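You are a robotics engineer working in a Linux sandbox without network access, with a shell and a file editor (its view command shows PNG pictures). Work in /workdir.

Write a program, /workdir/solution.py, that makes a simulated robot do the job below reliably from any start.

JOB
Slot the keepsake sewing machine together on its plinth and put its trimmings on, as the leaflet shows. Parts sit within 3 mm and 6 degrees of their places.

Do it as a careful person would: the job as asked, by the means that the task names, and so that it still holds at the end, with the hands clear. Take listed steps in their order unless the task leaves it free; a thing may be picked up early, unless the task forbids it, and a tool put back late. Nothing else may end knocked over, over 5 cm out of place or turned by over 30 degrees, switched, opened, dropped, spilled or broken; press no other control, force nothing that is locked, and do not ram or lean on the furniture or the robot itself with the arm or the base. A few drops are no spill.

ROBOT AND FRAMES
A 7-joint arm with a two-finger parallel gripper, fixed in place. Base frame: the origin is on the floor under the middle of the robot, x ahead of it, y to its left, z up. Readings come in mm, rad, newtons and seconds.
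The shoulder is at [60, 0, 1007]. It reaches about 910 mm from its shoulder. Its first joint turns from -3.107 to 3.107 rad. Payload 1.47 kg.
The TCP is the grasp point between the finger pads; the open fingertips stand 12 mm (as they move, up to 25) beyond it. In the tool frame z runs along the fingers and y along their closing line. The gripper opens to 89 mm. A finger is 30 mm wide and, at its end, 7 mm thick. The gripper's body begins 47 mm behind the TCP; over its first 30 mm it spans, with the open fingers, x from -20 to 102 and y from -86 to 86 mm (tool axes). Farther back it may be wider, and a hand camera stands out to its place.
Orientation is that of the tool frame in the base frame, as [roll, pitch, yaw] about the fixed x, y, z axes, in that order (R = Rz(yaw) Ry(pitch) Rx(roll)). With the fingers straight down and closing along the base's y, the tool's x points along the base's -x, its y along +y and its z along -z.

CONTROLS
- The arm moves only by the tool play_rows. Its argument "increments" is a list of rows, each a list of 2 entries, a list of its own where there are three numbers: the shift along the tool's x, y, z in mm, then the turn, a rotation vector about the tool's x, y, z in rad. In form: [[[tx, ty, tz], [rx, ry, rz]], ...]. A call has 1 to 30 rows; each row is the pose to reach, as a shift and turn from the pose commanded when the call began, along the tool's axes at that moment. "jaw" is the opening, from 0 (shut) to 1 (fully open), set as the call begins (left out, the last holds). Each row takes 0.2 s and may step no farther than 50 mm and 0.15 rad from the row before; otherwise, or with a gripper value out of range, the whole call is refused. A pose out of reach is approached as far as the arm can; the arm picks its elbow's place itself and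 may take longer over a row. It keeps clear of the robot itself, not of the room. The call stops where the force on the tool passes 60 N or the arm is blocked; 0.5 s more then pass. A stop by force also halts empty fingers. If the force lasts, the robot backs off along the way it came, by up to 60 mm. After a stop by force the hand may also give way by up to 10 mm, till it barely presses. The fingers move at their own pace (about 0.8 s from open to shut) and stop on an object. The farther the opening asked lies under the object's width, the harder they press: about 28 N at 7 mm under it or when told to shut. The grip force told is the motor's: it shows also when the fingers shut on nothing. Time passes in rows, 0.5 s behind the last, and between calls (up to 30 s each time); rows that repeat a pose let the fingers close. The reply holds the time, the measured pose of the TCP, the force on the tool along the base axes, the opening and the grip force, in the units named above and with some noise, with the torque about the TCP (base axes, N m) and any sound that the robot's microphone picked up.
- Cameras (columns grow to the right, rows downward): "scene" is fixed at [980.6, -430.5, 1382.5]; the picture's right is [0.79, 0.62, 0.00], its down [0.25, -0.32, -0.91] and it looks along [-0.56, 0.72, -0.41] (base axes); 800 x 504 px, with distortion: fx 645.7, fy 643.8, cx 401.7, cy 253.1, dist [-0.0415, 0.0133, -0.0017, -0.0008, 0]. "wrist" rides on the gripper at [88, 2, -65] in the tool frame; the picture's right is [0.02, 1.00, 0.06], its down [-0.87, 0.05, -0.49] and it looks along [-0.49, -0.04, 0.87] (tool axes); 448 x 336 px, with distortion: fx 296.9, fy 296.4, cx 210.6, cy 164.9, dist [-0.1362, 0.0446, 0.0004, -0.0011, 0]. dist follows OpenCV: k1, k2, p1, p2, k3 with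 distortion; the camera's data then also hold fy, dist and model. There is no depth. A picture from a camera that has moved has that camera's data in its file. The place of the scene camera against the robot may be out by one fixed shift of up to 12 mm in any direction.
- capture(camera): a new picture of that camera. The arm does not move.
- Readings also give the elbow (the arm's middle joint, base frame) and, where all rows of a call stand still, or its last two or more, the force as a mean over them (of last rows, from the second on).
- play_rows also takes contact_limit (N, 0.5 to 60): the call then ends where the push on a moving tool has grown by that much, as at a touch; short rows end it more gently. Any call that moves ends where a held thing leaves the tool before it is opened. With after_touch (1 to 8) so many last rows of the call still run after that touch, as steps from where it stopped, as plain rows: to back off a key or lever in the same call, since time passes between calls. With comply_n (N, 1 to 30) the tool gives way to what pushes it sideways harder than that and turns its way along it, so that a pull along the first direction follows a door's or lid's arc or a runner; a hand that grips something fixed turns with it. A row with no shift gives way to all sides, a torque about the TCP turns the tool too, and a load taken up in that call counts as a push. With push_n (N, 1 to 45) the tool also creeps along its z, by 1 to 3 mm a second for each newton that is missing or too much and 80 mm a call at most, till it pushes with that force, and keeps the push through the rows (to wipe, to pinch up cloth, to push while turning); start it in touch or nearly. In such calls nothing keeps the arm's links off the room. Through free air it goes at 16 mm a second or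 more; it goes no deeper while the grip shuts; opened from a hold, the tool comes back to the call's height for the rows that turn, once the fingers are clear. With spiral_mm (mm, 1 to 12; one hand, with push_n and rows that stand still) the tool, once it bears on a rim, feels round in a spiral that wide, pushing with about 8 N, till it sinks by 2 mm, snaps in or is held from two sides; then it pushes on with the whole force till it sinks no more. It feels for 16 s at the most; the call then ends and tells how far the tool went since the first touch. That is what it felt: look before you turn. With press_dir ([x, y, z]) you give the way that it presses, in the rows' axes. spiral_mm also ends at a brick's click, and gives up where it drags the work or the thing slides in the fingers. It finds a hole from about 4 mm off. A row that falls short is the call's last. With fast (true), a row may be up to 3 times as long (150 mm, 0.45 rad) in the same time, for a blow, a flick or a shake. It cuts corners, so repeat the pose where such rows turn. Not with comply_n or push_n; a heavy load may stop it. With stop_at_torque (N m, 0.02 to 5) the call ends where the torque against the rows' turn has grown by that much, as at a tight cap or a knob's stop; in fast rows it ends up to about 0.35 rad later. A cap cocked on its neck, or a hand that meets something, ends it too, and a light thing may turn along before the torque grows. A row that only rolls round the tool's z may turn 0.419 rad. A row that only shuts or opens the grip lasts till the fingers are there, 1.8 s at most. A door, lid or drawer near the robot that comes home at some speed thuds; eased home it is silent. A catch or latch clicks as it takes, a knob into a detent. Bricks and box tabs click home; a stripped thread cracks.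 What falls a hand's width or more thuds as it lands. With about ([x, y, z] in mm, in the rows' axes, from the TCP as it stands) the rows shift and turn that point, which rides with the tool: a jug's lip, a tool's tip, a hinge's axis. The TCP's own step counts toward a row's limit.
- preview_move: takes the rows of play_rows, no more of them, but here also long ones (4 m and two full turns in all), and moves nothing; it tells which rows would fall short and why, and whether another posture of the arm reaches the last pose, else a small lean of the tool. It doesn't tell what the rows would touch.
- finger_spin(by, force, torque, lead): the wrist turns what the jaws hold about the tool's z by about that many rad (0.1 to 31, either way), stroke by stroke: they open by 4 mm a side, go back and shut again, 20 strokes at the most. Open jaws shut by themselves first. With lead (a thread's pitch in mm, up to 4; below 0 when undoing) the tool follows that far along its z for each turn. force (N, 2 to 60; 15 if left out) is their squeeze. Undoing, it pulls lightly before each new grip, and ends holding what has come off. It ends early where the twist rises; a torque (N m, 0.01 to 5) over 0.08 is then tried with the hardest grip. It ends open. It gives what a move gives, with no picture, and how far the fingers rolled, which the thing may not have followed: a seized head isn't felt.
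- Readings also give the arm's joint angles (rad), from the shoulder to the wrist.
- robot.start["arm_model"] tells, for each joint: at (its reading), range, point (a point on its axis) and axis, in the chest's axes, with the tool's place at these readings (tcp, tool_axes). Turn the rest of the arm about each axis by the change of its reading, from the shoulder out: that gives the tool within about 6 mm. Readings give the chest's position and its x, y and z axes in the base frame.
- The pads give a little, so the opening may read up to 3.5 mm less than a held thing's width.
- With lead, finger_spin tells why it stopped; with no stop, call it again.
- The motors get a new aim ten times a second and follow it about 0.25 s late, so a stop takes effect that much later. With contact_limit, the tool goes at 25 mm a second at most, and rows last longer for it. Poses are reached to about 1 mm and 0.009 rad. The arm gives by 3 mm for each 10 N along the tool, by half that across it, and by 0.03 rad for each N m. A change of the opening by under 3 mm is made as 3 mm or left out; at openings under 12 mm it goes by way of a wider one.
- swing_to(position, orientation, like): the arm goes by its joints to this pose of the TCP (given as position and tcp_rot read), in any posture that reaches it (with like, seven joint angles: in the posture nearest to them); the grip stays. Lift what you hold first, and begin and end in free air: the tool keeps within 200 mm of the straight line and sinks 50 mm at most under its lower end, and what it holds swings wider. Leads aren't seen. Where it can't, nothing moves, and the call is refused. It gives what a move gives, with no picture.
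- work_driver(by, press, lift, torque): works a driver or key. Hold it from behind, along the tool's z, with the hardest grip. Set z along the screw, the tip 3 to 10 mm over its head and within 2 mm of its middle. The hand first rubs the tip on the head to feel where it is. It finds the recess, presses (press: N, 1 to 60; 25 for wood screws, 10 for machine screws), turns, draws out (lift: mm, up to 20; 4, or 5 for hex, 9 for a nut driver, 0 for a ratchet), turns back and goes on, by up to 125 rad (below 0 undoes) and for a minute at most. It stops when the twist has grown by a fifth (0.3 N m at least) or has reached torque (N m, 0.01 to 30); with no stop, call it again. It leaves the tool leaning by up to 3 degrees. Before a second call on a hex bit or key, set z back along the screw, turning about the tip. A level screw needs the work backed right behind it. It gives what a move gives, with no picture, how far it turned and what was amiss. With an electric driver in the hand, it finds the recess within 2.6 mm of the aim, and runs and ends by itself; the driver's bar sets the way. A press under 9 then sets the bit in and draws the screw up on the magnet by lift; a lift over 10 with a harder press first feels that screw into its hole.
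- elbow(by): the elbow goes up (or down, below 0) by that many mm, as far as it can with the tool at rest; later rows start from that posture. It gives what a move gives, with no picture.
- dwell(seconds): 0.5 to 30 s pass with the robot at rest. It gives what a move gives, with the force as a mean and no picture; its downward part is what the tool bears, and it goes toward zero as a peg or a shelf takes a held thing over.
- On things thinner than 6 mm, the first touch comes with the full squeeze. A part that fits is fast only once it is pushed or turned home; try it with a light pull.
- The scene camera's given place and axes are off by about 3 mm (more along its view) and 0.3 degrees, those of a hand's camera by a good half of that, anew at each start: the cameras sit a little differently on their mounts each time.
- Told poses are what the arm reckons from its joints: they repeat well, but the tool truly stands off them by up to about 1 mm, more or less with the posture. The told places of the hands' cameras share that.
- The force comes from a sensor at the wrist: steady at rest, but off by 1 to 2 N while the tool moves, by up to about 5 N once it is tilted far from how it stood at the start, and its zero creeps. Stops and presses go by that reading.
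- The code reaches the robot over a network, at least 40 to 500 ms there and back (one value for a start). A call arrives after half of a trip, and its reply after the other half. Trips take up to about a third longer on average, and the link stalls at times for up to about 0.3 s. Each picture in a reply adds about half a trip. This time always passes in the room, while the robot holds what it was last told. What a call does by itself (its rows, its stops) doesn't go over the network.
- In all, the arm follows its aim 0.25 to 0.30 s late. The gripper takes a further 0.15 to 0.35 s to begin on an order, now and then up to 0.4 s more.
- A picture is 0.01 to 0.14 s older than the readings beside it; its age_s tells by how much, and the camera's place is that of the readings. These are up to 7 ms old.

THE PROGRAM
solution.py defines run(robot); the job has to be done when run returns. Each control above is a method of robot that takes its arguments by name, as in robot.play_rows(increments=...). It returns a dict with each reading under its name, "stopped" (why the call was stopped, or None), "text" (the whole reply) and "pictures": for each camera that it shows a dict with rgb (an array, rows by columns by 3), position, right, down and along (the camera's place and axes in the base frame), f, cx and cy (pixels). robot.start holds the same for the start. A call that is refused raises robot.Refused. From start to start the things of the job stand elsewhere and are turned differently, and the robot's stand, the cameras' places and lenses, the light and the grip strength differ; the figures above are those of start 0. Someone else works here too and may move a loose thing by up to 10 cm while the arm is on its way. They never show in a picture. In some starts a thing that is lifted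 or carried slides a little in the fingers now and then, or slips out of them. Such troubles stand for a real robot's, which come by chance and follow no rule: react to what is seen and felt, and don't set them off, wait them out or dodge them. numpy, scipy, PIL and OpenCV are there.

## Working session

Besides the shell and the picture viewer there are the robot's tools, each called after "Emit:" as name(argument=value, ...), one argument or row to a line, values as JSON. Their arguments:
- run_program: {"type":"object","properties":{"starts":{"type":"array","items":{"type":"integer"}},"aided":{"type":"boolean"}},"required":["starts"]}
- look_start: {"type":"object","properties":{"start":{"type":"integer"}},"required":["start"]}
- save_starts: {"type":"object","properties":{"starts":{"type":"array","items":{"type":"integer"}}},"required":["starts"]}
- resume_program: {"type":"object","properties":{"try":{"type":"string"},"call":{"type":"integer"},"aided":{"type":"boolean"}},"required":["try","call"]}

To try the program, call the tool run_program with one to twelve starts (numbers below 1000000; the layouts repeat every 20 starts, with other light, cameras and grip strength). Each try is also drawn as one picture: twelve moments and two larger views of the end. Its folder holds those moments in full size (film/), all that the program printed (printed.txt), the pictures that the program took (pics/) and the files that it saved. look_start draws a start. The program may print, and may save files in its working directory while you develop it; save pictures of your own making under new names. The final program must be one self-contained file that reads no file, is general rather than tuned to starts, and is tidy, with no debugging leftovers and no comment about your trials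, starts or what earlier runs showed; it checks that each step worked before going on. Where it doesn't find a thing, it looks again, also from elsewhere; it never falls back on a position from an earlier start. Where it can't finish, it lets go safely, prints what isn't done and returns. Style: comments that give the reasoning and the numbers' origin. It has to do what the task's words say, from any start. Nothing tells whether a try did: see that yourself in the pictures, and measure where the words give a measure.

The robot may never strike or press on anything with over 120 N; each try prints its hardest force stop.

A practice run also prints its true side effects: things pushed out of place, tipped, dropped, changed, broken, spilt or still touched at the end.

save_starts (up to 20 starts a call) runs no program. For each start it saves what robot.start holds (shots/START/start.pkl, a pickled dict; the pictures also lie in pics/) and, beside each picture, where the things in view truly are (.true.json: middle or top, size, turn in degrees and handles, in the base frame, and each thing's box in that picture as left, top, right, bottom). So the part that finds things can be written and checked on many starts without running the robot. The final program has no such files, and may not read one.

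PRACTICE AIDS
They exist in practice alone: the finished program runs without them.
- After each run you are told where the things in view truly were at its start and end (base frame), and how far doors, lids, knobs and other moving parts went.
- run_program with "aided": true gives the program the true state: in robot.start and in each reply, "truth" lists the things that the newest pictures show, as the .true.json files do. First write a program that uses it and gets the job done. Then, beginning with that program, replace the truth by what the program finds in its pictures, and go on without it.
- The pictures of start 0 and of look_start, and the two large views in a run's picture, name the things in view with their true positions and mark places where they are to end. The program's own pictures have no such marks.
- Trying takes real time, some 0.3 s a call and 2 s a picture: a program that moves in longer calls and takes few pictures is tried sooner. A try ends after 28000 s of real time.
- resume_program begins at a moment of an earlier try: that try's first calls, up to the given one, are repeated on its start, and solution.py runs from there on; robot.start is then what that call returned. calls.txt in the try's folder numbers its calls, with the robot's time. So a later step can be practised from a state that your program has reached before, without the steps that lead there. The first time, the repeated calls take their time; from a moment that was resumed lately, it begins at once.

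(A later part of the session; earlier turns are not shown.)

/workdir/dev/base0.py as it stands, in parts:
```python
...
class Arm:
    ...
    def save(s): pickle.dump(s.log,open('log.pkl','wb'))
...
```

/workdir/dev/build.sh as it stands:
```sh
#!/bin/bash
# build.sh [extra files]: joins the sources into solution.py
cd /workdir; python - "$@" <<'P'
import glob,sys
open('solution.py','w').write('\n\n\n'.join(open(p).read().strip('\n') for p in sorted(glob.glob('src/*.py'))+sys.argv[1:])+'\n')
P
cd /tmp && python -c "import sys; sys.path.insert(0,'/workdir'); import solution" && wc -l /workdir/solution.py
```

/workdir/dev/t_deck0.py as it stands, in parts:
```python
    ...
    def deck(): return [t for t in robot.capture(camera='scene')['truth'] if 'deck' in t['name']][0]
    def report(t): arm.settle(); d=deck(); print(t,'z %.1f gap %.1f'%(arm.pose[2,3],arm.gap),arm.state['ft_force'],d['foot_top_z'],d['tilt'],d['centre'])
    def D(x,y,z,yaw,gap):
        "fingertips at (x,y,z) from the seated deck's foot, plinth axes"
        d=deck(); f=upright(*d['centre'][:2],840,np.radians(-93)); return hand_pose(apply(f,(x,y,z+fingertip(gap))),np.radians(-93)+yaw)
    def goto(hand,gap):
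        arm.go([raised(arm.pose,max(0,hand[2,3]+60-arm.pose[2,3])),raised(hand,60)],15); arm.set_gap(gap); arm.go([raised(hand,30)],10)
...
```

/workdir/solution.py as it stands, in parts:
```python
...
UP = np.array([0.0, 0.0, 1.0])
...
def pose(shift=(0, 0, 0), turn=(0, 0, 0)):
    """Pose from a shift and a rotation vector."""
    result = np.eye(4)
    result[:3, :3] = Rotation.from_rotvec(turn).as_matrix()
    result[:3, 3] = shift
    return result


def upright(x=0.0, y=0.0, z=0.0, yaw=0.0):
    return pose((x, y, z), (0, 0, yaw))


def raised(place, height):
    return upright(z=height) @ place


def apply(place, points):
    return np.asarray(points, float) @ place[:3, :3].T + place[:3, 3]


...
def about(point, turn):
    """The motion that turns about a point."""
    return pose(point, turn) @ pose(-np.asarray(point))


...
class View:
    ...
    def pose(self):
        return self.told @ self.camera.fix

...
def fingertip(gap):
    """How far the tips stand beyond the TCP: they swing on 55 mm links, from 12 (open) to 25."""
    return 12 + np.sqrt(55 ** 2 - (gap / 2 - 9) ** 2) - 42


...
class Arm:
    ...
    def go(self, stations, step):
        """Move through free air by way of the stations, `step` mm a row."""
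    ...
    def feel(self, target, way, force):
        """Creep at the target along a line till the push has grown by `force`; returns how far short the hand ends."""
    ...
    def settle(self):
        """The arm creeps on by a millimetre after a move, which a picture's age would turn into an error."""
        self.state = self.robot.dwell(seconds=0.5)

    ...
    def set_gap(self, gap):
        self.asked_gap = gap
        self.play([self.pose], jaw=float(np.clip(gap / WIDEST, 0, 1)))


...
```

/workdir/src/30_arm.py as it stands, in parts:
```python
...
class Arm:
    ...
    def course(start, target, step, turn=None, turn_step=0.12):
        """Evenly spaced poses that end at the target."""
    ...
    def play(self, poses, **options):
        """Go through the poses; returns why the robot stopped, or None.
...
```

```bash
cd /workdir && cat src/20_kit.py src/30_arm.py
```

```text
# -------------------------------------------------------------------- the kit
# Outlines measured in rectified close-up pictures, for a plinth of 170 x 100.  The whole kit
# shares one scale, which is measured on the plinth.  A part's origin lies where it bears on its seat.

PLATE = 4.0           # thickness of all the flat parts
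BOARD = 16.0          # thickness of the plinth and of the parts stand
SLOT = 2.2            # half the width of a slot or notch


def notch(x, mouth, end):
    """Corners of a notch with its 2 x 4 lead-in, in anticlockwise order of the plate's outline."""
    way = np.sign(end - mouth)
    half = [(SLOT + 2, mouth), (SLOT, mouth + 4 * way), (SLOT, end)]
    return [(x - way * dx, z) for dx, z in half] + [(x + way * dx, z) for dx, z in half[::-1]]


def tab(x0, x1):
    return [(x0, 0), (x0, -9.5), (x0 + 1.5, -11), (x1 - 1.5, -11), (x1, -9.5), (x1, 0)]


def slot(x, y, length):
    return rectangle(x - length / 2 - 0.2, x + length / 2 + 0.2, y - SLOT, y + SLOT)


def peg(radius, foot, shoulder, tip_radius, top, x, y):
    return Turned([(radius, foot, "walnut"), (radius, shoulder, "walnut"), (tip_radius, top, "walnut"), (0, top)], x, y)


def spool(thread):
    return [Turned([(0, 0, "dark"), (2.7, 0, "beech"), (9.1, 0, "beech"), (8.5, 2, thread),
                    (9.1, 22, "beech"), (2.7, 22, "dark"), (0, 22)])]


PLINTH = [
    Slab(rectangle(-85, 85, -50, 50), BOARD, upright(z=-BOARD / 2), "wood",
         holes=[slot(x, y, length) for x, length in ((-40, 20), (35, 34)) for y in (2, 26)] + [slot(0, -34, 28)]),
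    peg(6.5, 0, 6, 2.7, 12, 60, -28), peg(2.5, 0, 7, 1, 9, -60, -28)]
SIDE = [Slab(
    outline((-62, 0), *tab(-50, -30), *tab(18, 52), (62, 0), (62, 12, 3), (56, 12, 3), (56, 56, 5), (76, 56, 4),
            (76, 76, 4), *notch(67, 76, 66), (56, 76, 3), (56, 82, 3), (34, 82), (34, 86), (32, 88), (12, 88), (10, 86),
            (10, 82), (-29.5, 82), (-32.5, 84), *notch(-46, 84, 72), (-60, 84, 3), (-60, 38, 3), (-48, 38), (-48, 21),
            (-54, 21), (-54, 17), (-44, 17), (-44, 38), (-32, 38, 3), (-32, 56, 4), (22, 56, 5), (22, 12, 5),
            (-62, 12, 3)),
    PLATE, ON_EDGE, "teal", "cream")]
HEAD_PLATE = [Slab(
    outline((-23, -14), *notch(-12, -14, 0), *notch(12, -14, 0), (23, -14), (23, 28, 12), (-23, 28, 12)),
    PLATE, ON_EDGE, "pink", "cream")]
WHEEL = [Slab(
    outline(*notch(-12, -18, 0)[1:], *notch(12, -18, 0)[:-1], *arc(0, 4, 26, -0.93, np.pi + 0.93)),
    PLATE, ON_EDGE, "black", "cream",
    marks=[(outline(*arc(0, 4, 23, -0.85, np.pi + 0.85), *arc(0, 4, 20.5, np.pi + 0.8, -0.8)), "gold", "black")])]
HUB = (0, 0, 4)
SIGN = [Slab(
    outline((-27, 0, 8), *tab(-14, 14), (27, 0, 8), (27, 30, 8), (-27, 30, 8)), PLATE, ON_EDGE, "red", "cream")]
DECK = [
    Slab(rectangle(-27, 27, -23, 23), PLATE, upright(z=PLATE / 2), "cream", holes=[slot(0, -12, 24), slot(0, 12, 24)]),
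    peg(2, 4, 19.5, 0.7, 22, -15, 0), peg(2, 4, 19.5, 0.7, 22, 15, 0)]
THIMBLE = [Turned([(0, 0, "dark"), (7.2, 0, "silver"), (9.2, 0, "silver"), (8.4, 3, "silver"), (7.6, 18, "silver"),
                   (6.6, 20.2, None), (6.1, 21, "silver"), (0, 21)])]
PINCUSHION = [Turned([(0, 0, "dark"), (3.3, 0, "beech"), (14.5, 0, "beech"), (14.5, 12, "plush"), (15.8, 15, "plush"),
                      (14.9, 19.5, "plush"), (12.1, 23.4, "plush"), (7.8, 26.2, "plush"), (0, 27.5)])]
STAND = [Slab(rectangle(-80, 80, -100, 100), BOARD, upright(z=-BOARD / 2), "grey")]
REST = [Slab(rectangle(-40, 40, -8.3, 8.3), 13, upright(), "grey")]
# The leaflet's sheet leans back by 20 degrees on a prop, which all but touches the wall.
SHEET = Slab(rectangle(-210, 210, 0, 300), 2, pose((0, 0.7, 4.8), (np.radians(70), 0, 0)), "paper")
LEAFLET = [SHEET, Slab(outline((2, 0), (146, 0), (146, 283), (105, 283)), 416, ACROSS)]

# Turns that leave a part looking the same.
ONE_WAY = [np.eye(4)]
TWO_WAYS = [np.eye(4), HALF_TURN]
ANY_WAY = [upright(yaw=k * np.pi / 24) for k in range(48)]
EITHER_END = ANY_WAY + [turn @ pose((0, 0, 22), (0, np.pi, 0)) for turn in ANY_WAY]

# Where a part can be pinched: the point (x, z) between the pads, the way they close (across its
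# faces, along its x axis or along its height) and its width there.  The first pinch is the best.
FACES, ENDS, TALL = np.eye(4), upright(yaw=np.pi / 2), ON_EDGE
# Slots are a plate's places in the stand; a frail part buckles when it is squeezed hard edge to edge.
Kind = namedtuple("Kind", "solids colour twins pinches slots frail", defaults=[(), False])
SPOOL_PINCHES = [(0, 13, ENDS, 18), (0, 11, TALL, 22), (0, 18, ENDS, 18)]
KINDS = {
    "side": Kind(
        SIDE, "teal", ONE_WAY,
        [(14, 69, FACES, PLATE), (-10, 73, FACES, PLATE), (39, 34, ENDS, 34), (42, 69, FACES, PLATE),
         (-8, 69, TALL, 26), (-46, 46, ENDS, 28), (0, 6, FACES, PLATE), (-6, 41, TALL, 82),
         (48, 30, FACES, PLATE), (-50, 58, FACES, PLATE)],
        slots=[(0, 78, 0), (0, 28, 0)]),
    "head plate": Kind(
        HEAD_PLATE, "pink", TWO_WAYS,
        [(0, 22, FACES, PLATE), (0, 8, ENDS, 46), (0, 7, TALL, 42), (0, -6, FACES, PLATE), (17, 8, FACES, PLATE)],
        slots=[(-44, -25, 2), (42, -25, 2)], frail=True),
    "hand wheel": Kind(
        WHEEL, "gold", TWO_WAYS,
        [(0, 26, FACES, PLATE), (0, 4, ENDS, 52), (0, 6, TALL, 48), (0, -10, FACES, PLATE), (20, 6, FACES, PLATE)],
        slots=[(-44, -25, 6), (42, -25, 6)]),
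    "heart sign": Kind(
        SIGN, "red", TWO_WAYS,
        [(0, 16, ENDS, 54), (0, 22, FACES, PLATE), (0, 20.5, ENDS, 54), (0, 9.5, TALL, 41), (0, -3, FACES, PLATE),
         (21, 15, FACES, PLATE)],
        slots=[(0, -78, 0)]),
    "spool deck": Kind(
        DECK, "cream", TWO_WAYS,
        [(0, 14, ENDS, 34), (0, 2, ENDS, 54), (0, 2, FACES, 46), (15, 14, FACES, 4), (23, 2, TALL, PLATE)]),
    "yellow spool": Kind(spool("yellow"), "yellow", EITHER_END, SPOOL_PINCHES),
    "purple spool": Kind(spool("purple"), "purple", EITHER_END, SPOOL_PINCHES),
    "thimble": Kind(THIMBLE, "silver", ANY_WAY,
                    [(0, 12, ENDS, 17.5), (0, 10.5, TALL, 21), (0, 17, ENDS, 16), (0, 3, ENDS, 18)]),
    "pincushion": Kind(PINCUSHION, "plush", ANY_WAY, [(0, 13, ENDS, 31.5), (0, 13.7, TALL, 27.5), (0, 5, ENDS, 29)]),
}

# The leaflet's steps 2 to 7 (step 1 is the plinth itself): the part, its seat on the plinth as
# (x, y, z, yaw), and how far above its seat it first meets its slot, notch or pin.
STEPS = [
    ("side", (0, 26, 0, 0), 11),
    ("side", (0, 2, 0, 0), 11),
    ("head plate", (-46, 14, 72, np.pi / 2), 26),
    ("hand wheel", (67, 14, 66, np.pi / 2), 28),
    ("spool deck", (22, 14, 82, 0), 6),
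    ("yellow spool", (7, 14, 86, 0), 18),
    ("purple spool", (37, 14, 86, 0), 18),
    ("thimble", (60, -28, 0, 0), 12),
    ("pincushion", (-60, -28, 0, 0), 9),
    ("heart sign", (0, -34, 0, 0), 11),
]


class Part(Body):
    def __init__(self, name, seat, entry):
        self.kind, self.seat, self.entry = KINDS[name], seat, entry
        super().__init__(name, self.kind.solids, colour=self.kind.colour)


# ------------------------------------------------------------ the arm and hand

WIDEST = 89.0
POST = (-105, 165)        # the post on the robot's own platform; the arm touches it with its middle line 105 mm away

# The hand as traced in the cameras' pictures: its body in the tool frame, a finger from the middle of its pad's tip.
PALM = [Slab(outline((-20, -47), (-38, -150), (-38, -300), (38, -300), (38, -150), (30, -47)), 100, ON_EDGE),
        Slab(rectangle(-57, -30, -120, -80), 32, ON_EDGE)]
FINGER = [Slab(outline((-15, -38), (15, -38), (15, 0, 3), (-15, 0, 3)), 7, upright(y=3.7) @ ON_EDGE, "black"),
          Slab(rectangle(-10, 10, -38, -9), 6, upright(y=10) @ ON_EDGE)]


class Setback(Exception):
    """A step did not work out; the text says how."""


class OutOfReach(Setback):
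    """The arm did not get where it was sent."""


def fingertip(gap):
    """How far the tips stand beyond the TCP: they swing on 55 mm links, from 12 (open) to 25."""
    return 12 + np.sqrt(55 ** 2 - (gap / 2 - 9) ** 2) - 42


@lru_cache(maxsize=None)
def fingers(gap):
    half, tip = gap / 2, fingertip(gap)
    knuckle = np.array([52 + 0.78 * half, -41 - 0.55 * half])
    links = outline((half + 1, tip - 38), (min(half + 1, 15), -47), (45, -85), knuckle - (0, 9), knuckle,
                    (half + 17, tip - 38))
    one = [solid.moved(upright(0, half, tip)) for solid in FINGER] + [Slab(links, 30, ACROSS)]
    return one + [solid.moved(HALF_TURN) for solid in one]


class Arm:
    """The robot's moves, its reach and the shape of its hand."""

    def __init__(self, robot):
        self.robot, self.state, self.asked_gap = robot, robot.start, WIDEST
        model, chest = robot.start["arm_model"], np.array(robot.start["chest position"])
        self.points, self.axes, self.zeros = chest + model["point"], np.array(model["axis"]), model["at"]
        self.ranges = np.array(model["range"])
        self.tool = pose(chest + model["tcp"], Rotation.from_matrix(np.array(model["tool_axes"]).T).as_rotvec())
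        self.shoulder, elbow, wrist = self.points[[1, 3, 5]]
        self.span, self.wrist = norm(elbow - self.shoulder) + norm(wrist - elbow), apply(inv(self.tool), wrist)
        self.home = self.pose
        self.mount = inv(self.pose) @ camera_pose(robot.start["pictures"]["wrist"])
        camera = apply(self.mount, (0, 0, -15))[::2]
        self.bracket = [Slab(rectangle(-15, 15, -15, 15), 30, self.mount @ upright(z=-15)),
                        Slab(outline((35, -116), (35, -128), camera - (0, 6), camera + (0, 6)), 14, ON_EDGE)]

    @property
    def pose(self):
        return pose(self.state["position"], Rotation.from_euler("xyz", self.state["tcp_rot"]).as_rotvec())

    @property
    def gap(self):
        return self.state["finger_gap"]

    @property
    def holds(self):
        return self.gap > self.asked_gap + 1.2

    @lru_cache(maxsize=None)
    def hand(self, gap):
        """The hand in the tool frame, at an opening in whole mm."""
        return Body("hand", PALM + self.bracket + fingers(gap), np.eye(4))

    @lru_cache(maxsize=None)
    def skin(self, gap):
        return np.vstack([apply(solid.place, solid.skin(7 if solid in PALM else 4)) for solid in self.hand(gap).solids])

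    def slack(self, target):
        """How much farther the arm could stretch at this pose."""
        shoulder = apply(inv(target), self.shoulder)
        return self.span - np.hypot(norm(shoulder[:2]) - norm(self.wrist[:2]), shoulder[2] - self.wrist[2])

    def within_reach(self, target, rise):
        """The pose, drawn towards the robot till it can be reached, also `rise` higher."""
        inward = pose(-apply(upright(yaw=self.bearing(target[:3, 3])), (2, 0, 0)))
        for _ in range(150):
            if min(self.slack(target), self.slack(raised(target, rise))) > 8:
                break
            target = inward @ target
        return target

    def chain(self, angles):
        """Each joint's line (point, axis) at these angles, and the tool's pose."""
        moved, lines = np.eye(4), []
        for point, axis, change in zip(self.points, self.axes, angles - self.zeros):
            lines.append((apply(moved, point), moved[:3, :3] @ axis))
            moved = moved @ about(point, axis * change)
        return np.array(lines), moved @ self.tool

    def post_room(self, angles):
        """How far the upper arm and the forearm keep from the post."""
        joints = self.chain(angles)[0][[1, 3, 5], 0, :2]
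        return norm(np.linspace(joints[:2], joints[1:], 12) - POST, axis=2).min() - 105

    def nearer(self, angles, target, elbow_free):
        """One damped Newton step of the joints towards a pose; also tells the error before it, 300 mm to the rad."""
        lines, reached = self.chain(angles)
        error = np.r_[target[:3, 3] - reached[:3, 3], 300 * turn_of(target @ inv(reached))]
        jacobian = np.array([np.r_[np.cross(axis, reached[:3, 3] - point), 300 * axis] for point, axis in lines]).T
        jacobian[:, 2] *= elbow_free
        step = np.linalg.solve(jacobian.T @ jacobian + 100 * np.eye(7), jacobian.T @ error)
        return angles + step * 0.4 / max(0.4, np.abs(step).max()), norm(error)

    def joints_for(self, target):
        """Joint angles that reach the pose with the elbow on top, or None."""
        bearing = self.bearing(target[:3, 3])
        angles = np.array([bearing, 0.3, 0, 1.8, 0, 1.0, wrap(bearing - yaw_of(target))])
        for _ in range(30 if self.slack(target) > 4 else 0):
            angles, error = self.nearer(angles, target, False)
            if error < 1:
                return np.r_[angles[:6], wrap(angles[6])]
        return None

    def follow(self, angles, course):
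        """The joints' angles along a course; the robot too moves them as little as it can."""
        steps = itertools.accumulate(course, lambda now, place: self.nearer(now, place, True)[0], initial=angles)
        return np.array(list(steps))

    def overrun(self, course):
        """How far a joint would come into the last 0.05 rad of its range.

        The last 18 mm before the post count as well, at 30 mm to the rad.
        """
        now = np.array(self.state["joint angles"])
        low, high = np.minimum(self.ranges[:, 0] + 0.05, now - 0.02), np.maximum(self.ranges[:, 1] - 0.05, now + 0.02)
        angles = self.follow(now, course)
        intrusion = min(18, self.post_room(now) - 2) - min(map(self.post_room, angles[::-3]))
        return max(np.abs(angles - angles.clip(low, high)).max(), intrusion / 30)

    def strain(self, target):
        """How awkward a pose is, 0 for an easy one.

        It grows near the last joint's stops, the robot's column or post, a stretched arm, a twisted or straight wrist.
        """
        angles = self.joints_for(target)
        if angles is None:
            return np.inf
        nearest = self.radius(apply(target, [self.mount[:3, 3], self.wrist * UP])).min()
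        excess = [abs(angles[6]) - 2.8, 280 - nearest, 28 - self.post_room(angles), 15 - self.slack(target),
                  abs(angles[4]) - 1.6, min(0.5, 0.3 - angles[5])]
        return float(np.maximum(excess, 0) @ (4, 0.04, 0.3, 0.3, 3, 2))

    def bearing(self, point):
        return np.arctan2(point[1] - self.shoulder[1], point[0] - self.shoulder[0])

    def radius(self, points):
        return norm((points - self.shoulder)[..., :2], axis=-1)

    @staticmethod
    def course(start, target, step, turn=None, turn_step=0.12):
        """Evenly spaced poses that end at the target."""
        if turn is None:
            turn = wrap(yaw_of(target) - yaw_of(start))
        rest = turn_of(inv(upright(yaw=turn) @ start) @ target)
        shift = target[:3, 3] - start[:3, 3]
        count = int(max(norm(shift) / step, (abs(turn) + norm(rest)) / turn_step)) + 1
        poses = []
        for share in np.arange(1, count + 1) / count:
            poses.append(upright(yaw=turn * share) @ start @ pose(turn=rest * share))
            poses[-1][:3, 3] = start[:3, 3] + shift * share
        return poses

    def play(self, poses, **options):
        """Go through the poses; returns why the robot stopped, or None.

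        Rows are reckoned from the measured pose, so each move takes out the lag that the last one left.
        """
        for first in range(0, len(poses), 24):       # 24 rows turn by less than half a turn
            steps = [inv(self.pose) @ place for place in poses[first:first + 24]]
            rows = [[step[:3, 3].tolist(), turn_of(step).tolist()] for step in steps]
            try:
                self.state = self.robot.play_rows(increments=rows, **options)
            except self.robot.Refused as refusal:       # the last call fell short of where this one begins
                raise OutOfReach("the arm fell short") from refusal
            if self.state["stopped"]:
                return self.state["stopped"]
        return None

    def go(self, stations, step):
        """Move through free air by way of the stations, `step` mm a row."""
        fine = [place for start, end in zip([self.pose, *stations], stations)
                for place in self.course(start, end, step / 8, None, 0.02)]
        rows = [self.pose]
        for place, following in zip(fine, fine[1:]):
            ahead = inv(rows[-1]) @ following
            if norm(ahead[:3, 3]) > step or norm(turn_of(ahead)) > 0.125:
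                rows.append(place)
        if stopped := self.play(rows[1:] + fine[-1:]):
            raise (OutOfReach if "robot's body" in stopped else Setback)(stopped)
        if norm(self.pose[:3, 3] - stations[-1][:3, 3]) > 6:       # it takes 7 N to hold the arm back so far
            if norm(self.state["ft_force"]) > 5.5:
                raise Setback("the hand was held up")
            raise OutOfReach("the arm fell short")

    def feel(self, target, way, force):
        """Creep at the target along a line till the push has grown by `force`; returns how far short the hand ends."""
        start = pose(way * (way @ (self.pose - target)[:3, 3])) @ target
        stopped = self.play(self.course(start, target, 2.5), contact_limit=force)
        if stopped and "force" not in stopped:
            raise Setback(stopped)
        short = (self.pose - target)[:3, 3]
        if not stopped:
            # Without a stop the arm is left sprung, by nearly a millimetre a newton; later rows would carry that on.
            if norm(short) > 6 + norm(self.state["ft_force"]):
                raise OutOfReach("the arm fell short")
            if abs(way @ short) > 1.2:
                self.play([pose(way * (way @ short)) @ self.pose])
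        return norm(short)

    def settle(self):
        """The arm creeps on by a millimetre after a move, which a picture's age would turn into an error."""
        self.state = self.robot.dwell(seconds=0.5)

    @property
    def flipped(self):
        """Coming through its straight line, the wrist may have turned over; so it reaches little."""
        *_, twist, bend, _ = self.state["joint angles"]
        return abs(twist) > 1.8 and bend < 0

    def swing(self, target, then):
        """Go by the joints, into the posture from which the pose `then` is reached with the elbow on top."""
        if (angles := self.joints_for(then)) is not None:
            like = self.follow(angles, self.course(then, target, 10))[-1]
            position, orientation = target[:3, 3].tolist(), Rotation.from_matrix(target[:3, :3]).as_euler("xyz")
            with suppress(self.robot.Refused):
                self.state = self.robot.swing_to(position=position, orientation=orientation.tolist(),
                                                 like=like.tolist())

    def lift_elbow(self, in_free_air):
        """The arm lets its elbow wander sideways as the hand turns, till the first or the last joint runs out."""
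        _, upper_arm, swing, *_, roll = self.state["joint angles"]
        if abs(swing) > (0.15 if abs(roll) > 2.85 else 0.6) and upper_arm > 0.15:
            self.state = self.robot.elbow(by=200)
        # With the upper arm upright the elbow can go no higher.
        if abs(self.state["joint angles"][2]) > 1 and in_free_air and not self.flipped:
            self.swing(self.pose, self.pose)

    def set_gap(self, gap):
        self.asked_gap = gap
        self.play([self.pose], jaw=float(np.clip(gap / WIDEST, 0, 1)))
```

```bash
cd /workdir && cat dev/t_deck0.py dev/t_deck.py; ls runs/041_start214 runs/041_start214/pics; cat runs/041_start214/printed.txt | head -60
```

```text
def run(robot):
    global rob,arm,deck,report,D,push,goto,yaw0
    np.set_printoptions(precision=1,suppress=True)
    st=dict(robot.start); st.update(robot.dwell(seconds=0.5)); cap=robot.capture(camera='wrist'); st['pictures']=cap['pictures']
    class R:
        start=st; Refused=robot.Refused
        def __getattr__(s,n): return getattr(robot,n)
    arm=Arm(R())
    def deck(): return [t for t in robot.capture(camera='scene')['truth'] if 'deck' in t['name']][0]
    def report(t): arm.settle(); d=deck(); print(t,'z %.1f gap %.1f'%(arm.pose[2,3],arm.gap),arm.state['ft_force'],d['foot_top_z'],d['tilt'],d['centre'])
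    def D(x,y,z,yaw,gap):
        "fingertips at (x,y,z) from the seated deck's foot, plinth axes"
        d=deck(); f=upright(*d['centre'][:2],840,np.radians(-93)); return hand_pose(apply(f,(x,y,z+fingertip(gap))),np.radians(-93)+yaw)
    def goto(hand,gap):
        arm.go([raised(arm.pose,max(0,hand[2,3]+60-arm.pose[2,3])),raised(hand,60)],15); arm.set_gap(gap); arm.go([raised(hand,30)],10)
    def push(forces):
        h=D(0,0,6,np.pi/2,43); goto(h,43); arm.feel(raised(h,-6),UP,3)
        arm.go([raised(arm.pose,2)],3); arm.set_gap(0)
        for f in forces: arm.feel(raised(h,-25),UP,f); report('push %d'%f)
        arm.set_gap(43)
    rob=robot; trial()
def trial():
    def shots():
        for y in (-12,12):
            h=D(0,y,22,np.pi/2,89); eye=(h@arm.mount)[:3,3]; h[:2,3]+=(h[:3,3]-eye)[:2]*.72
            arm.go([raised(arm.pose,50),raised(h,50)],15); arm.set_gap(89); arm.go([h],10); arm.settle(); rob.capture(camera='wrist')
    shots()
    h=D(-46,0,-6,np.pi,0); goto(h,0); arm.feel(h,UP,3); report('between'); arm.set_gap(13); report('pried'); arm.set_gap(0)
    shots()
    push((10,14,14))
    arm.go([raised(arm.pose,50)],8)
runs/041_start214:
calls.txt
film
film.png
pics
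printed.txt
solution.py

runs/041_start214/pics:
495_wrist.json
495_wrist.png
497_wrist.json
497_wrist.png
498_scene.json
498_scene.png
503_wrist.json
503_wrist.png
504_scene.json
504_scene.png
509_wrist.json
509_wrist.png
510_scene.json
510_scene.png
516_scene.json
516_scene.png
519_scene.json
519_scene.png
521_scene.json
521_scene.png
526_wrist.json
526_wrist.png
527_scene.json
527_scene.png
532_wrist.json
532_wrist.png
533_scene.json
533_scene.png
542_scene.json
542_scene.png
545_scene.json
545_scene.png
548_scene.json
548_scene.png
between z 858.5 gap 0.0 [0.1, 0.2, 0.0] [843.0, 865.0] 1 [502.0, 338.0, 854.0]
pried z 858.5 gap 12.9 [0.1, -0.1, 0.0] [843.0, 865.0] 1 [502.0, 338.0, 854.0]
push 10 z 873.2 gap 32.0 [0.3, 0.6, 0.9] [843.0, 865.0] 0 [502.0, 338.0, 854.0]
push 14 z 872.8 gap 32.0 [0.1, 0.2, 0.6] [843.0, 864.0] 0 [505.0, 338.0, 854.0]
push 14 z 872.9 gap 32.0 [0.2, 0.5, 0.4] [843.0, 864.0] 0 [506.0, 338.0, 854.0]
```

```bash
cd /workdir && dev/build.sh && python3 -c "
from PIL import Image
ims=[Image.open(f'runs/041_start214/pics/{n}_wrist.png') for n in (503,509,526,532)]
W=Image.new('RGB',(896*2,672*2))
for i,im in enumerate(ims): W.paste(im.resize((896,672),Image.LANCZOS),((i%2)*896,(i//2)*672))
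W.save('pics/m.png')
"
```

```text
2031 /workdir/solution.py
```

View /workdir/pics/m.png

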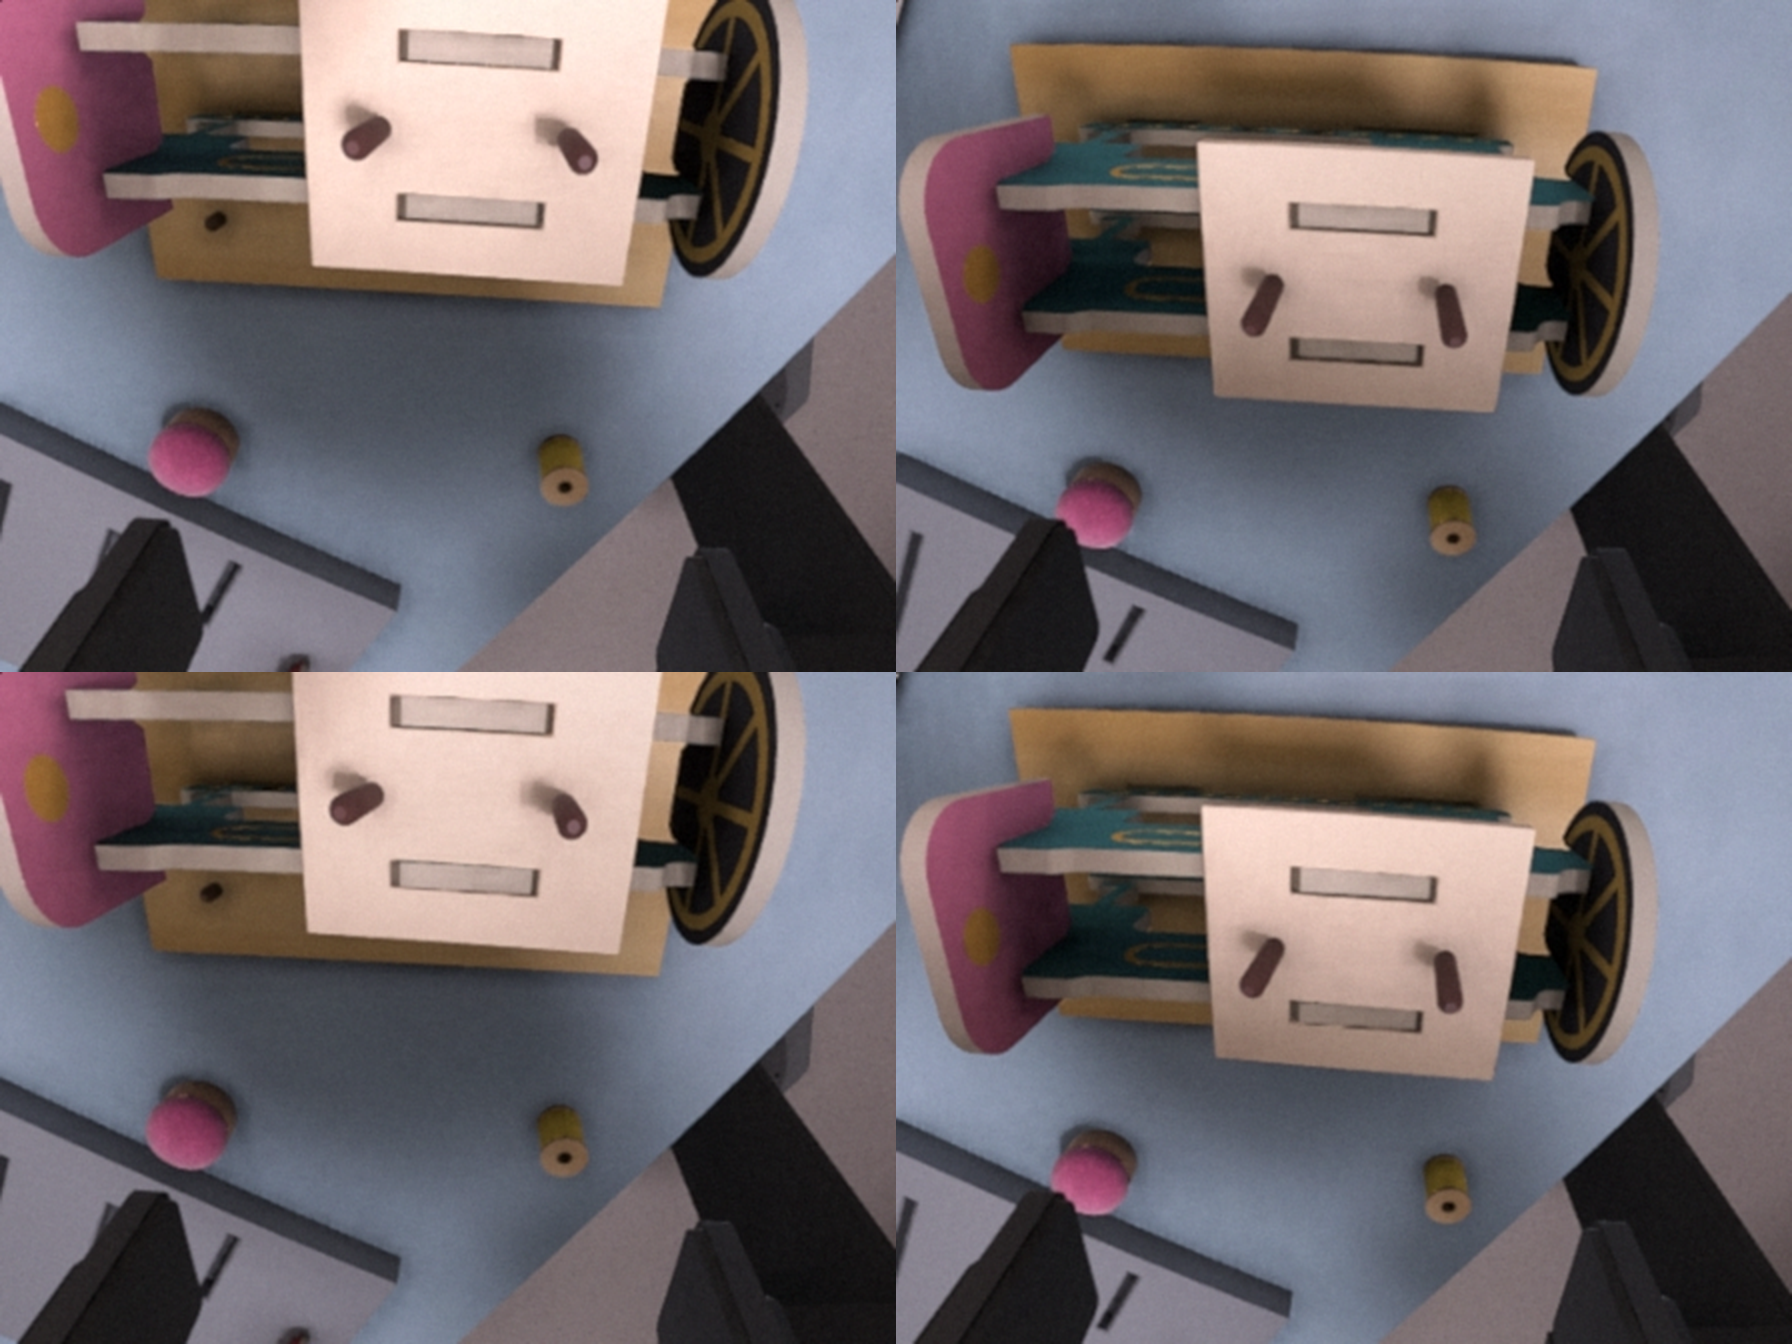

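```bash
cd /workdir && python3 -c "
from PIL import Image
b={503:(185,5,295,125),509:(185,90,285,195),526:(183,3,290,125),532:(185,90,285,190)}
W=Image.new('RGB',(1760,960))
for i,n in enumerate((503,509)):
    im=Image.open(f'runs/041_start214/pics/{n}_wrist.png').crop(b[n]); W.paste(im.resize((im.width*8,im.height*8),Image.BICUBIC),(i*880,0))
W.save('pics/m.png')
"; grep -n "" runs/036_start214/calls.txt | sed -n 430,450p | cut -c1-200; cat runs/038_start214/printed.txt runs/039_start214/printed.txt runs/040_start214/printed.txt | cut -c1-140; sed -n '/^def trial/,$p' runs/039_start214/solution.py
```

```text
430:430 676.1 s play_rows
431:431 677.3 s dwell
432:432 677.5 s capture
433:433 680.8 s play_rows
434:434 682.1 s dwell
435:435 682.3 s capture
436:436 687.2 s play_rows
437:437 688.4 s dwell
438:438 688.6 s capture
439:439 722.1 s play_rows
440:440 723.3 s dwell
441:441 723.5 s capture
442:442 727.3 s play_rows
443:443 728.5 s dwell
444:444 728.7 s capture
445:445 732.1 s play_rows
446:446 733.3 s dwell
447:447 733.5 s capture
448:448 767.0 s play_rows
449:449 768.2 s dwell
450:450 768.6 s capture
{'name': 'spool deck', 'centre': [502.0, 338.0, 854.0], 'size': [52.0, 45.0, 21.0], 'yaw': 87.0, 'tilt': 1, 'foot_top_z': [843.0, 865.0]}
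touch 870.8 [0.3, -0.4, 1.2]
8 z 0.0 [0.1, 0.2, 0.3] then 0.3 [0.0, 0.7, 0.1] [843.0, 865.0] stopped in row 4: the force on the tool changed by as much as was asked; the
12 z 0.1 [0.0, 0.2, 0.6] then 0.3 [0.0, 0.2, 0.2] [842.0, 865.0] stopped in row 5: the force on the tool changed by as much as was asked; th
16 z -0.1 [0.2, 0.2, 0.4] then -0.1 [0.1, 0.1, 0.3] [842.0, 865.0] stopped in row 7: the force on the tool changed by as much as was asked; 
20 z 0.1 [-0.2, -0.2, 1.0] then 0.0 [0.0, -0.5, 2.3] [842.0, 865.0] stopped in row 7: the force on the tool changed by as much as was asked;
25 z 0.1 [-0.1, -0.6, 1.6] then 0.0 [0.1, 1.1, 2.3] [842.0, 865.0] stopped in row 9: the force on the tool changed by as much as was asked; 
30 z -0.1 [-2.0, -0.5, 3.9] then -0.1 [-1.9, -0.5, 4.0] [841.0, 865.0] stopped in row 9: the force on the tool changed by as much as was ask
36 z -0.5 [-2.1, -1.0, 4.4] then -0.5 [-2.0, -0.8, 4.5] [841.0, 865.0] stopped in row 12: the force on the tool changed by as much as was as
44 z -0.9 [-2.2, -1.2, 5.0] then -0.9 [-2.0, -1.1, 4.9] [840.0, 866.0] stopped in row 14: the force on the tool changed by as much as was as
{'name': 'spool deck', 'centre': [512.0, 345.0, 853.0], 'size': [52.0, 45.0, 21.0], 'yaw': 87.0, 'tilt': 5, 'foot_top_z': [840.0, 866.0]}
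{'name': 'spool deck', 'centre': [502.0, 338.0, 854.0], 'size': [52.0, 45.0, 21.0], 'yaw': 87.0, 'tilt': 1, 'foot_top_z': [843.0, 865.0]}
touch 870.5 [0.0, 0.3, 0.4]
none None z 0.0 [0.1, 0.3, 4.5] [843.0, 865.0] 1 [502.0, 338.0, 854.0]
along None z -0.1 [0.1, 0.5, 4.5] [842.0, 865.0] 1 [502.0, 338.0, 854.0]
across None z 0.0 [0.0, 0.8, 3.2] [843.0, 865.0] 1 [503.0, 338.0, 854.0]
twist None z 0.0 [0.2, 0.6, 3.0] [843.0, 865.0] 1 [503.0, 338.0, 854.0]
pitch None z -0.2 [0.1, 0.4, 4.3] [843.0, 864.0] 0 [502.0, 338.0, 854.0]
roll None z -0.2 [0.5, 1.3, 2.9] [843.0, 864.0] 0 [502.0, 338.0, 854.0]
along None z -0.2 [0.3, 0.3, 4.4] [843.0, 864.0] 0 [503.0, 338.0, 854.0]
across None z -0.2 [0.4, 0.7, 4.4] [843.0, 864.0] 0 [502.0, 338.0, 854.0]
{'name': 'spool deck', 'centre': [502.0, 338.0, 854.0], 'size': [52.0, 45.0, 21.0], 'yaw': 87.0, 'tilt': 0, 'foot_top_z': [843.0, 864.0]}
beside z 853.0 gap 40.5 [-0.1, 0.5, 0.0] [843.0, 865.0] 1 [502.0, 338.0, 854.0]
squeezed z 853.0 gap 26.5 [0.1, 0.5, 0.1] [843.0, 865.0] 1 [502.0, 338.0, 854.0]
push 10 z 868.0 gap 43.2 [0.1, 0.9, 1.3] [840.0, 866.0] 6 [501.0, 336.0, 853.0]
push 14 z 868.2 gap 43.2 [0.2, 1.8, 2.6] [840.0, 867.0] 7 [502.0, 334.0, 853.0]
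push 14 z 868.1 gap 43.2 [0.2, 0.9, 3.1] [840.0, 867.0] 6 [505.0, 334.0, 853.0]
push 20 z 867.9 gap 43.7 [-0.2, 1.1, 3.9] [840.0, 867.0] 7 [507.0, 334.0, 854.0]
between z 882.7 gap 42.3 [0.3, 0.4, 0.9] [854.0, 882.0] 8 [514.0, 380.0, 868.0]
pried z 882.7 gap 42.3 [0.3, 0.4, 0.7] [854.0, 882.0] 8 [514.0, 380.0, 868.0]
push 10 z 884.1 gap 42.8 [0.2, 0.2, 2.7] [856.0, 879.0] 2 [516.0, 387.0, 868.0]
push 14 z 883.6 gap 43.2 [0.1, 0.0, 3.8] [856.0, 880.0] 2 [517.0, 389.0, 868.0]
push 14 z 883.3 gap 43.2 [-0.2, -0.4, 3.9] [856.0, 880.0] 2 [518.0, 389.0, 868.0]
push 20 z 882.9 gap 43.7 [-0.5, -0.2, 5.3] [856.0, 879.0] 2 [519.0, 389.0, 868.0]
```

View /workdir/pics/m.png

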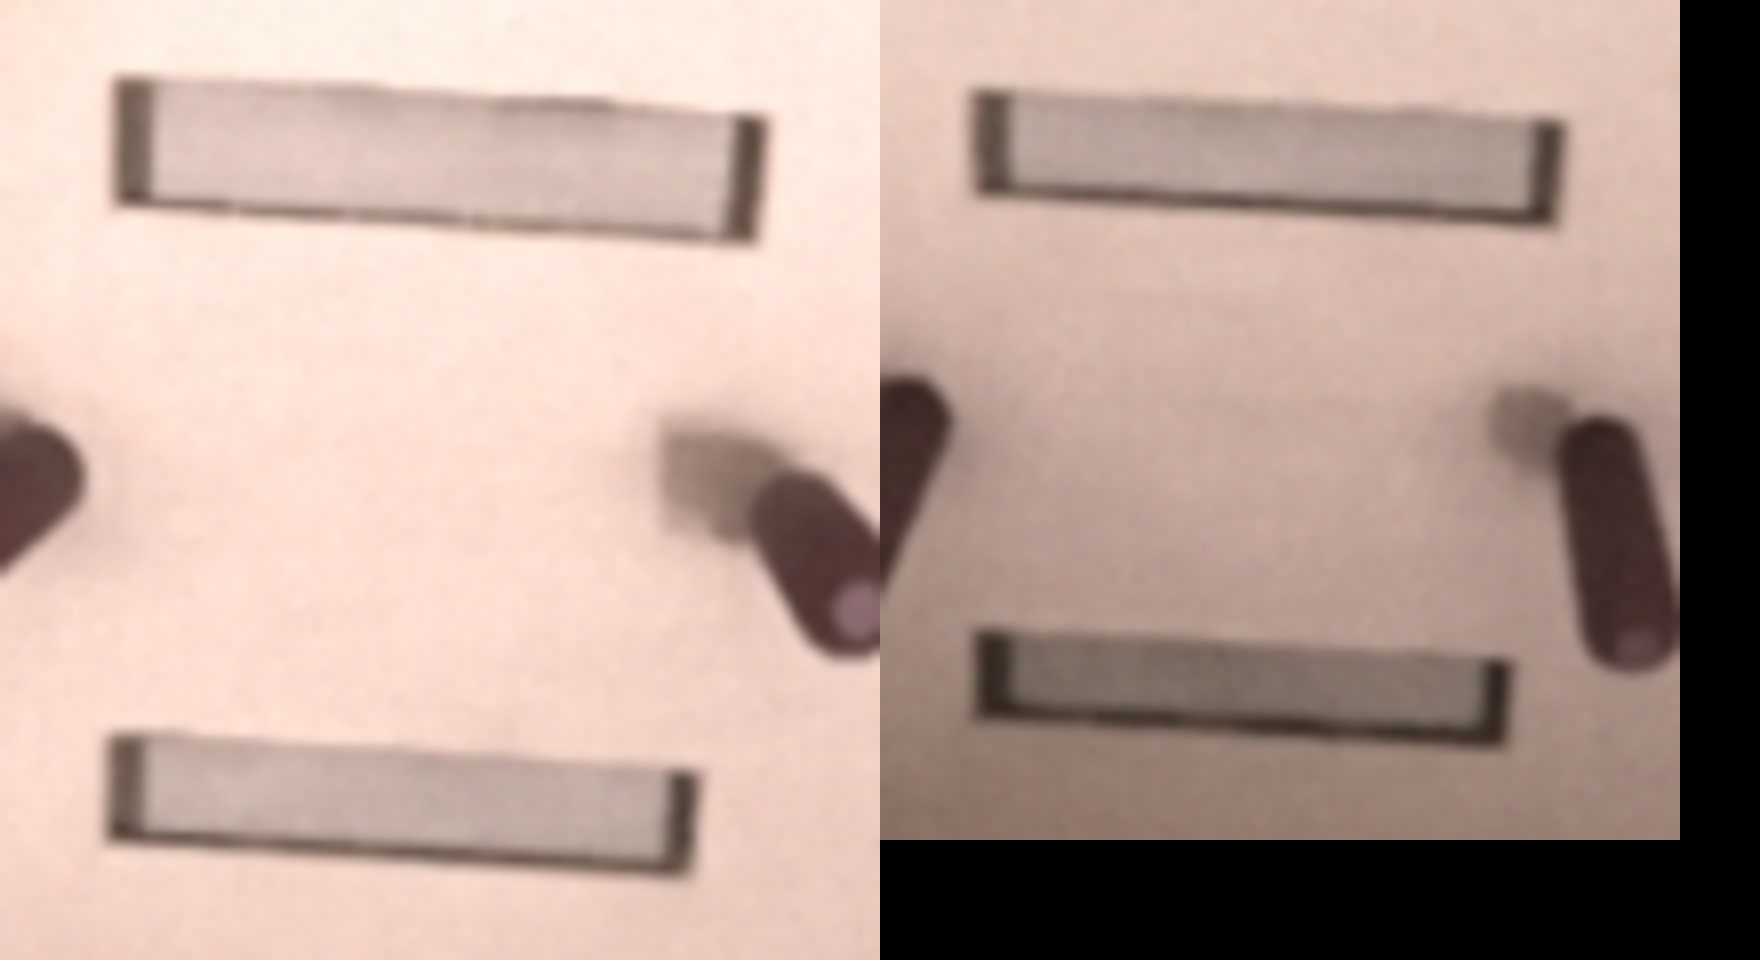

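```bash
cd /workdir && cat > dev/t_deck.py <<'EOF'
def trial():
    h=D(0,0,3,np.pi/2,43); goto(h,43); arm.feel(raised(h,-3),UP,3)
    arm.go([raised(arm.pose,1.5)],3); arm.set_gap(0); arm.settle()
    h0=arm.pose; c=apply(h0,(0,0,fingertip(32)+4)); X,Y=upright(yaw=np.radians(-93))[:3,:2].T
    def done(t):
        report(t); d=deck(); return d['centre'][2]<852 and d['tilt']<3
    def settle_push(t):
        arm.go([raised(h0,-1)],2); arm.feel(raised(h0,-10),UP,8); return done(t)
    def wig(name,moves,down):
        for m in moves:
            arm.go([raised(m@h0,-down)],2); report('  '+name)
        return settle_push(name)
    tests=[('along',[pose(a*X) for a in (3,-3)],2),('across',[pose(a*Y) for a in (6,-6)],2),
           ('twist',[about(c,a*UP) for a in (.1,-.1)],2)]
    for t in tests:
        if wig(*t): return
    for name,turn in (('front first',0.12*X),('rear first',-0.12*X),('head first',-0.12*Y),('wheel first',0.12*Y)):
        m=about(c,turn)@h0
        arm.go([raised(h0,6),raised(m,6)],2); arm.feel(raised(m,-8),UP,5); report('  '+name)
        if wig(name,[about(c,turn*k) for k in (1,0,-1)],8): return
    arm.set_gap(43); arm.go([raised(arm.pose,50)],8)
EOF
dev/build.sh dev/t_deck0.py dev/t_deck.py
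```

```text
2077 /workdir/solution.py
```

Emit:
resume_program(
  try="036_start214",
  call=447,
  aided=true,
)

```text
start 214: the program crashed; ended at 789 s after 48 calls; force stops 0; side effects: keep deck is still touched; picture: runs/042_start214/film.png
truly, at the start (base frame, mm): slotted plinth middle [491.0, 361.0, 758.0], turned -93.0 degrees; machine side middle [317.0, 558.0, 798.0], turned -31.0 degrees; machine side middle [292.0, 517.0, 798.0], turned -31.0 degrees; pink head plate middle [223.0, 498.0, 769.0], turned 149.0 degrees; hand wheel middle [295.0, 455.0, 772.0], turned 149.0 degrees; heart sign middle [233.0, 432.0, 769.0], turned 149.0 degrees; spool deck middle [619.0, 326.0, 763.0], turned 73.0 degrees; yellow miniature spool middle [367.0, 306.0, 755.0], turned 75.0 degrees; purple miniature spool middle [540.0, 177.0, 755.0], turned 18.0 degrees; pink pincushion middle [372.0, 449.0, 758.0], turned -125.0 degrees; silver thimble middle [578.0, 243.0, 755.0], turned -146.0 degrees; grey rest middle [594.0, 325.0, 750.0], turned -77.0 degrees
truly, at the end (base frame, mm): slotted plinth middle [492.0, 361.0, 758.0], turned -96.0 degrees; machine side middle [495.0, 354.0, 797.0], turned -96.0 degrees; machine side middle [518.0, 352.0, 798.0], turned -96.0 degrees; pink head plate middle [512.0, 404.0, 837.0], turned 174.0 degrees; hand wheel middle [501.0, 295.0, 830.0], turned 174.0 degrees; heart sign middle [233.0, 432.0, 769.0], turned 149.0 degrees; spool deck middle [504.0, 338.0, 857.0], turned 86.0 degrees; yellow miniature spool middle [367.0, 306.0, 755.0], turned 75.0 degrees; purple miniature spool middle [540.0, 177.0, 755.0], turned 18.0 degrees; pink pincushion middle [372.0, 449.0, 758.0],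 turned -125.0 degrees; silver thimble middle [578.0, 243.0, 755.0], turned -146.0 degrees; grey rest middle [593.0, 325.0, 750.0], turned -77.0 degrees; keepsake leaflet middle [549.0, 573.0, 897.0], turned -34.0 degrees; grey parts stand middle [272.0, 497.0, 752.0], turned -31.0 degrees
  along z 872.8 gap 31.3 [0.2, 2.2, 3.4] [843.0, 865.0] 0 [502.0, 337.0, 854.0]
  along z 872.0 gap 31.5 [-0.4, -2.4, 8.3] [843.0, 864.0] 0 [504.0, 338.0, 854.0]
along z 872.2 gap 31.5 [0.2, 0.3, 0.4] [843.0, 865.0] 0 [504.0, 338.0, 854.0]
  across z 872.3 gap 31.5 [-0.7, -1.6, 3.9] [843.0, 865.0] 0 [508.0, 338.0, 854.0]
  across z 872.1 gap 31.5 [0.1, -1.3, 5.9] [843.0, 865.0] 0 [498.0, 339.0, 854.0]
across z 872.1 gap 31.5 [0.2, 0.4, 0.5] [843.0, 865.0] 0 [504.0, 339.0, 854.0]
  twist z 872.4 gap 31.5 [0.1, 0.5, 3.1] [843.0, 865.0] 0 [503.0, 339.0, 854.0]
  twist z 872.2 gap 31.5 [0.4, 0.5, 5.8] [843.0, 865.0] 1 [503.0, 339.0, 854.0]
twist z 872.1 gap 31.5 [0.1, 0.5, 0.4] [843.0, 865.0] 0 [504.0, 338.0, 854.0]
  front first z 875.0 gap 31.5 [0.1, 0.5, 0.0] [844.0, 870.0] 6 [501.0, 338.0, 857.0]
Traceback (most recent call last):
  File "solution.py", line 2054, in run
    rob=robot; trial()
               ~~~~~^^
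  File "solution.py", line 2076, in trial
    if wig(name,[about(c,turn*k) for k in (1,0,-1)],8): return
       ~~~^^^^^^^^^^^^^^^^^^^^^^^^^^^^^^^^^^^^^^^^^^^^
  File "solution.py", line 2067, in wig
    arm.go([raised(m@h0,-down)],2); report('  '+name)
    ~~~~~~^^^^^^^^^^^^^^^^^^^^^^^^
  File "solution.py", line 1027, in go
    raise Setback("the hand was held up")
<run_path>.Setback: the hand was held up
```

```bash
cd /workdir && cat > dev/t_deck.py <<'EOF'
def trial():
    h=D(0,0,3,np.pi/2,43); goto(h,43); arm.feel(raised(h,-3),UP,3)
    arm.go([raised(arm.pose,1.5)],3); arm.set_gap(0); arm.settle()
    h0=arm.pose; c=apply(h0,(0,0,fingertip(32)+4)); X,Y=upright(yaw=np.radians(-93))[:3,:2].T
    def done(t):
        report(t); d=deck(); return d['centre'][2]<852 and d['tilt']<3
    def move(p): arm.play(arm.course(arm.pose,p,2,None,0.04))
    def settle_push(t):
        move(raised(h0,-1)); arm.feel(raised(h0,-10),UP,8); return done(t)
    def wig(name,moves,down):
        for m in moves:
            move(raised(m@h0,-down)); report('  '+name)
        return settle_push(name)
    for z in (1,2,3,4,6,4,3,2,1,0,-1,-2,-4,-8):
        move(raised(h0,z)); report('level %d'%z)
    for f in (10,20):
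        arm.play([arm.pose]*24,push_n=f)
        if done('steady %d'%f): return
    for name,turn in (('front first',0.12*X),('rear first',-0.12*X),('head first',-0.12*Y),('wheel first',0.12*Y)):
        m=about(c,turn)@h0
        arm.go([raised(h0,6),raised(m,6)],2); arm.feel(raised(m,-8),UP,5); report('  '+name)
        if wig(name,[about(c,turn*k) for k in (1,0,-1)],8): return
    arm.set_gap(43); arm.go([raised(arm.pose,50)],8)
EOF
dev/build.sh dev/t_deck0.py dev/t_deck.py
```

```text
2079 /workdir/solution.py
```

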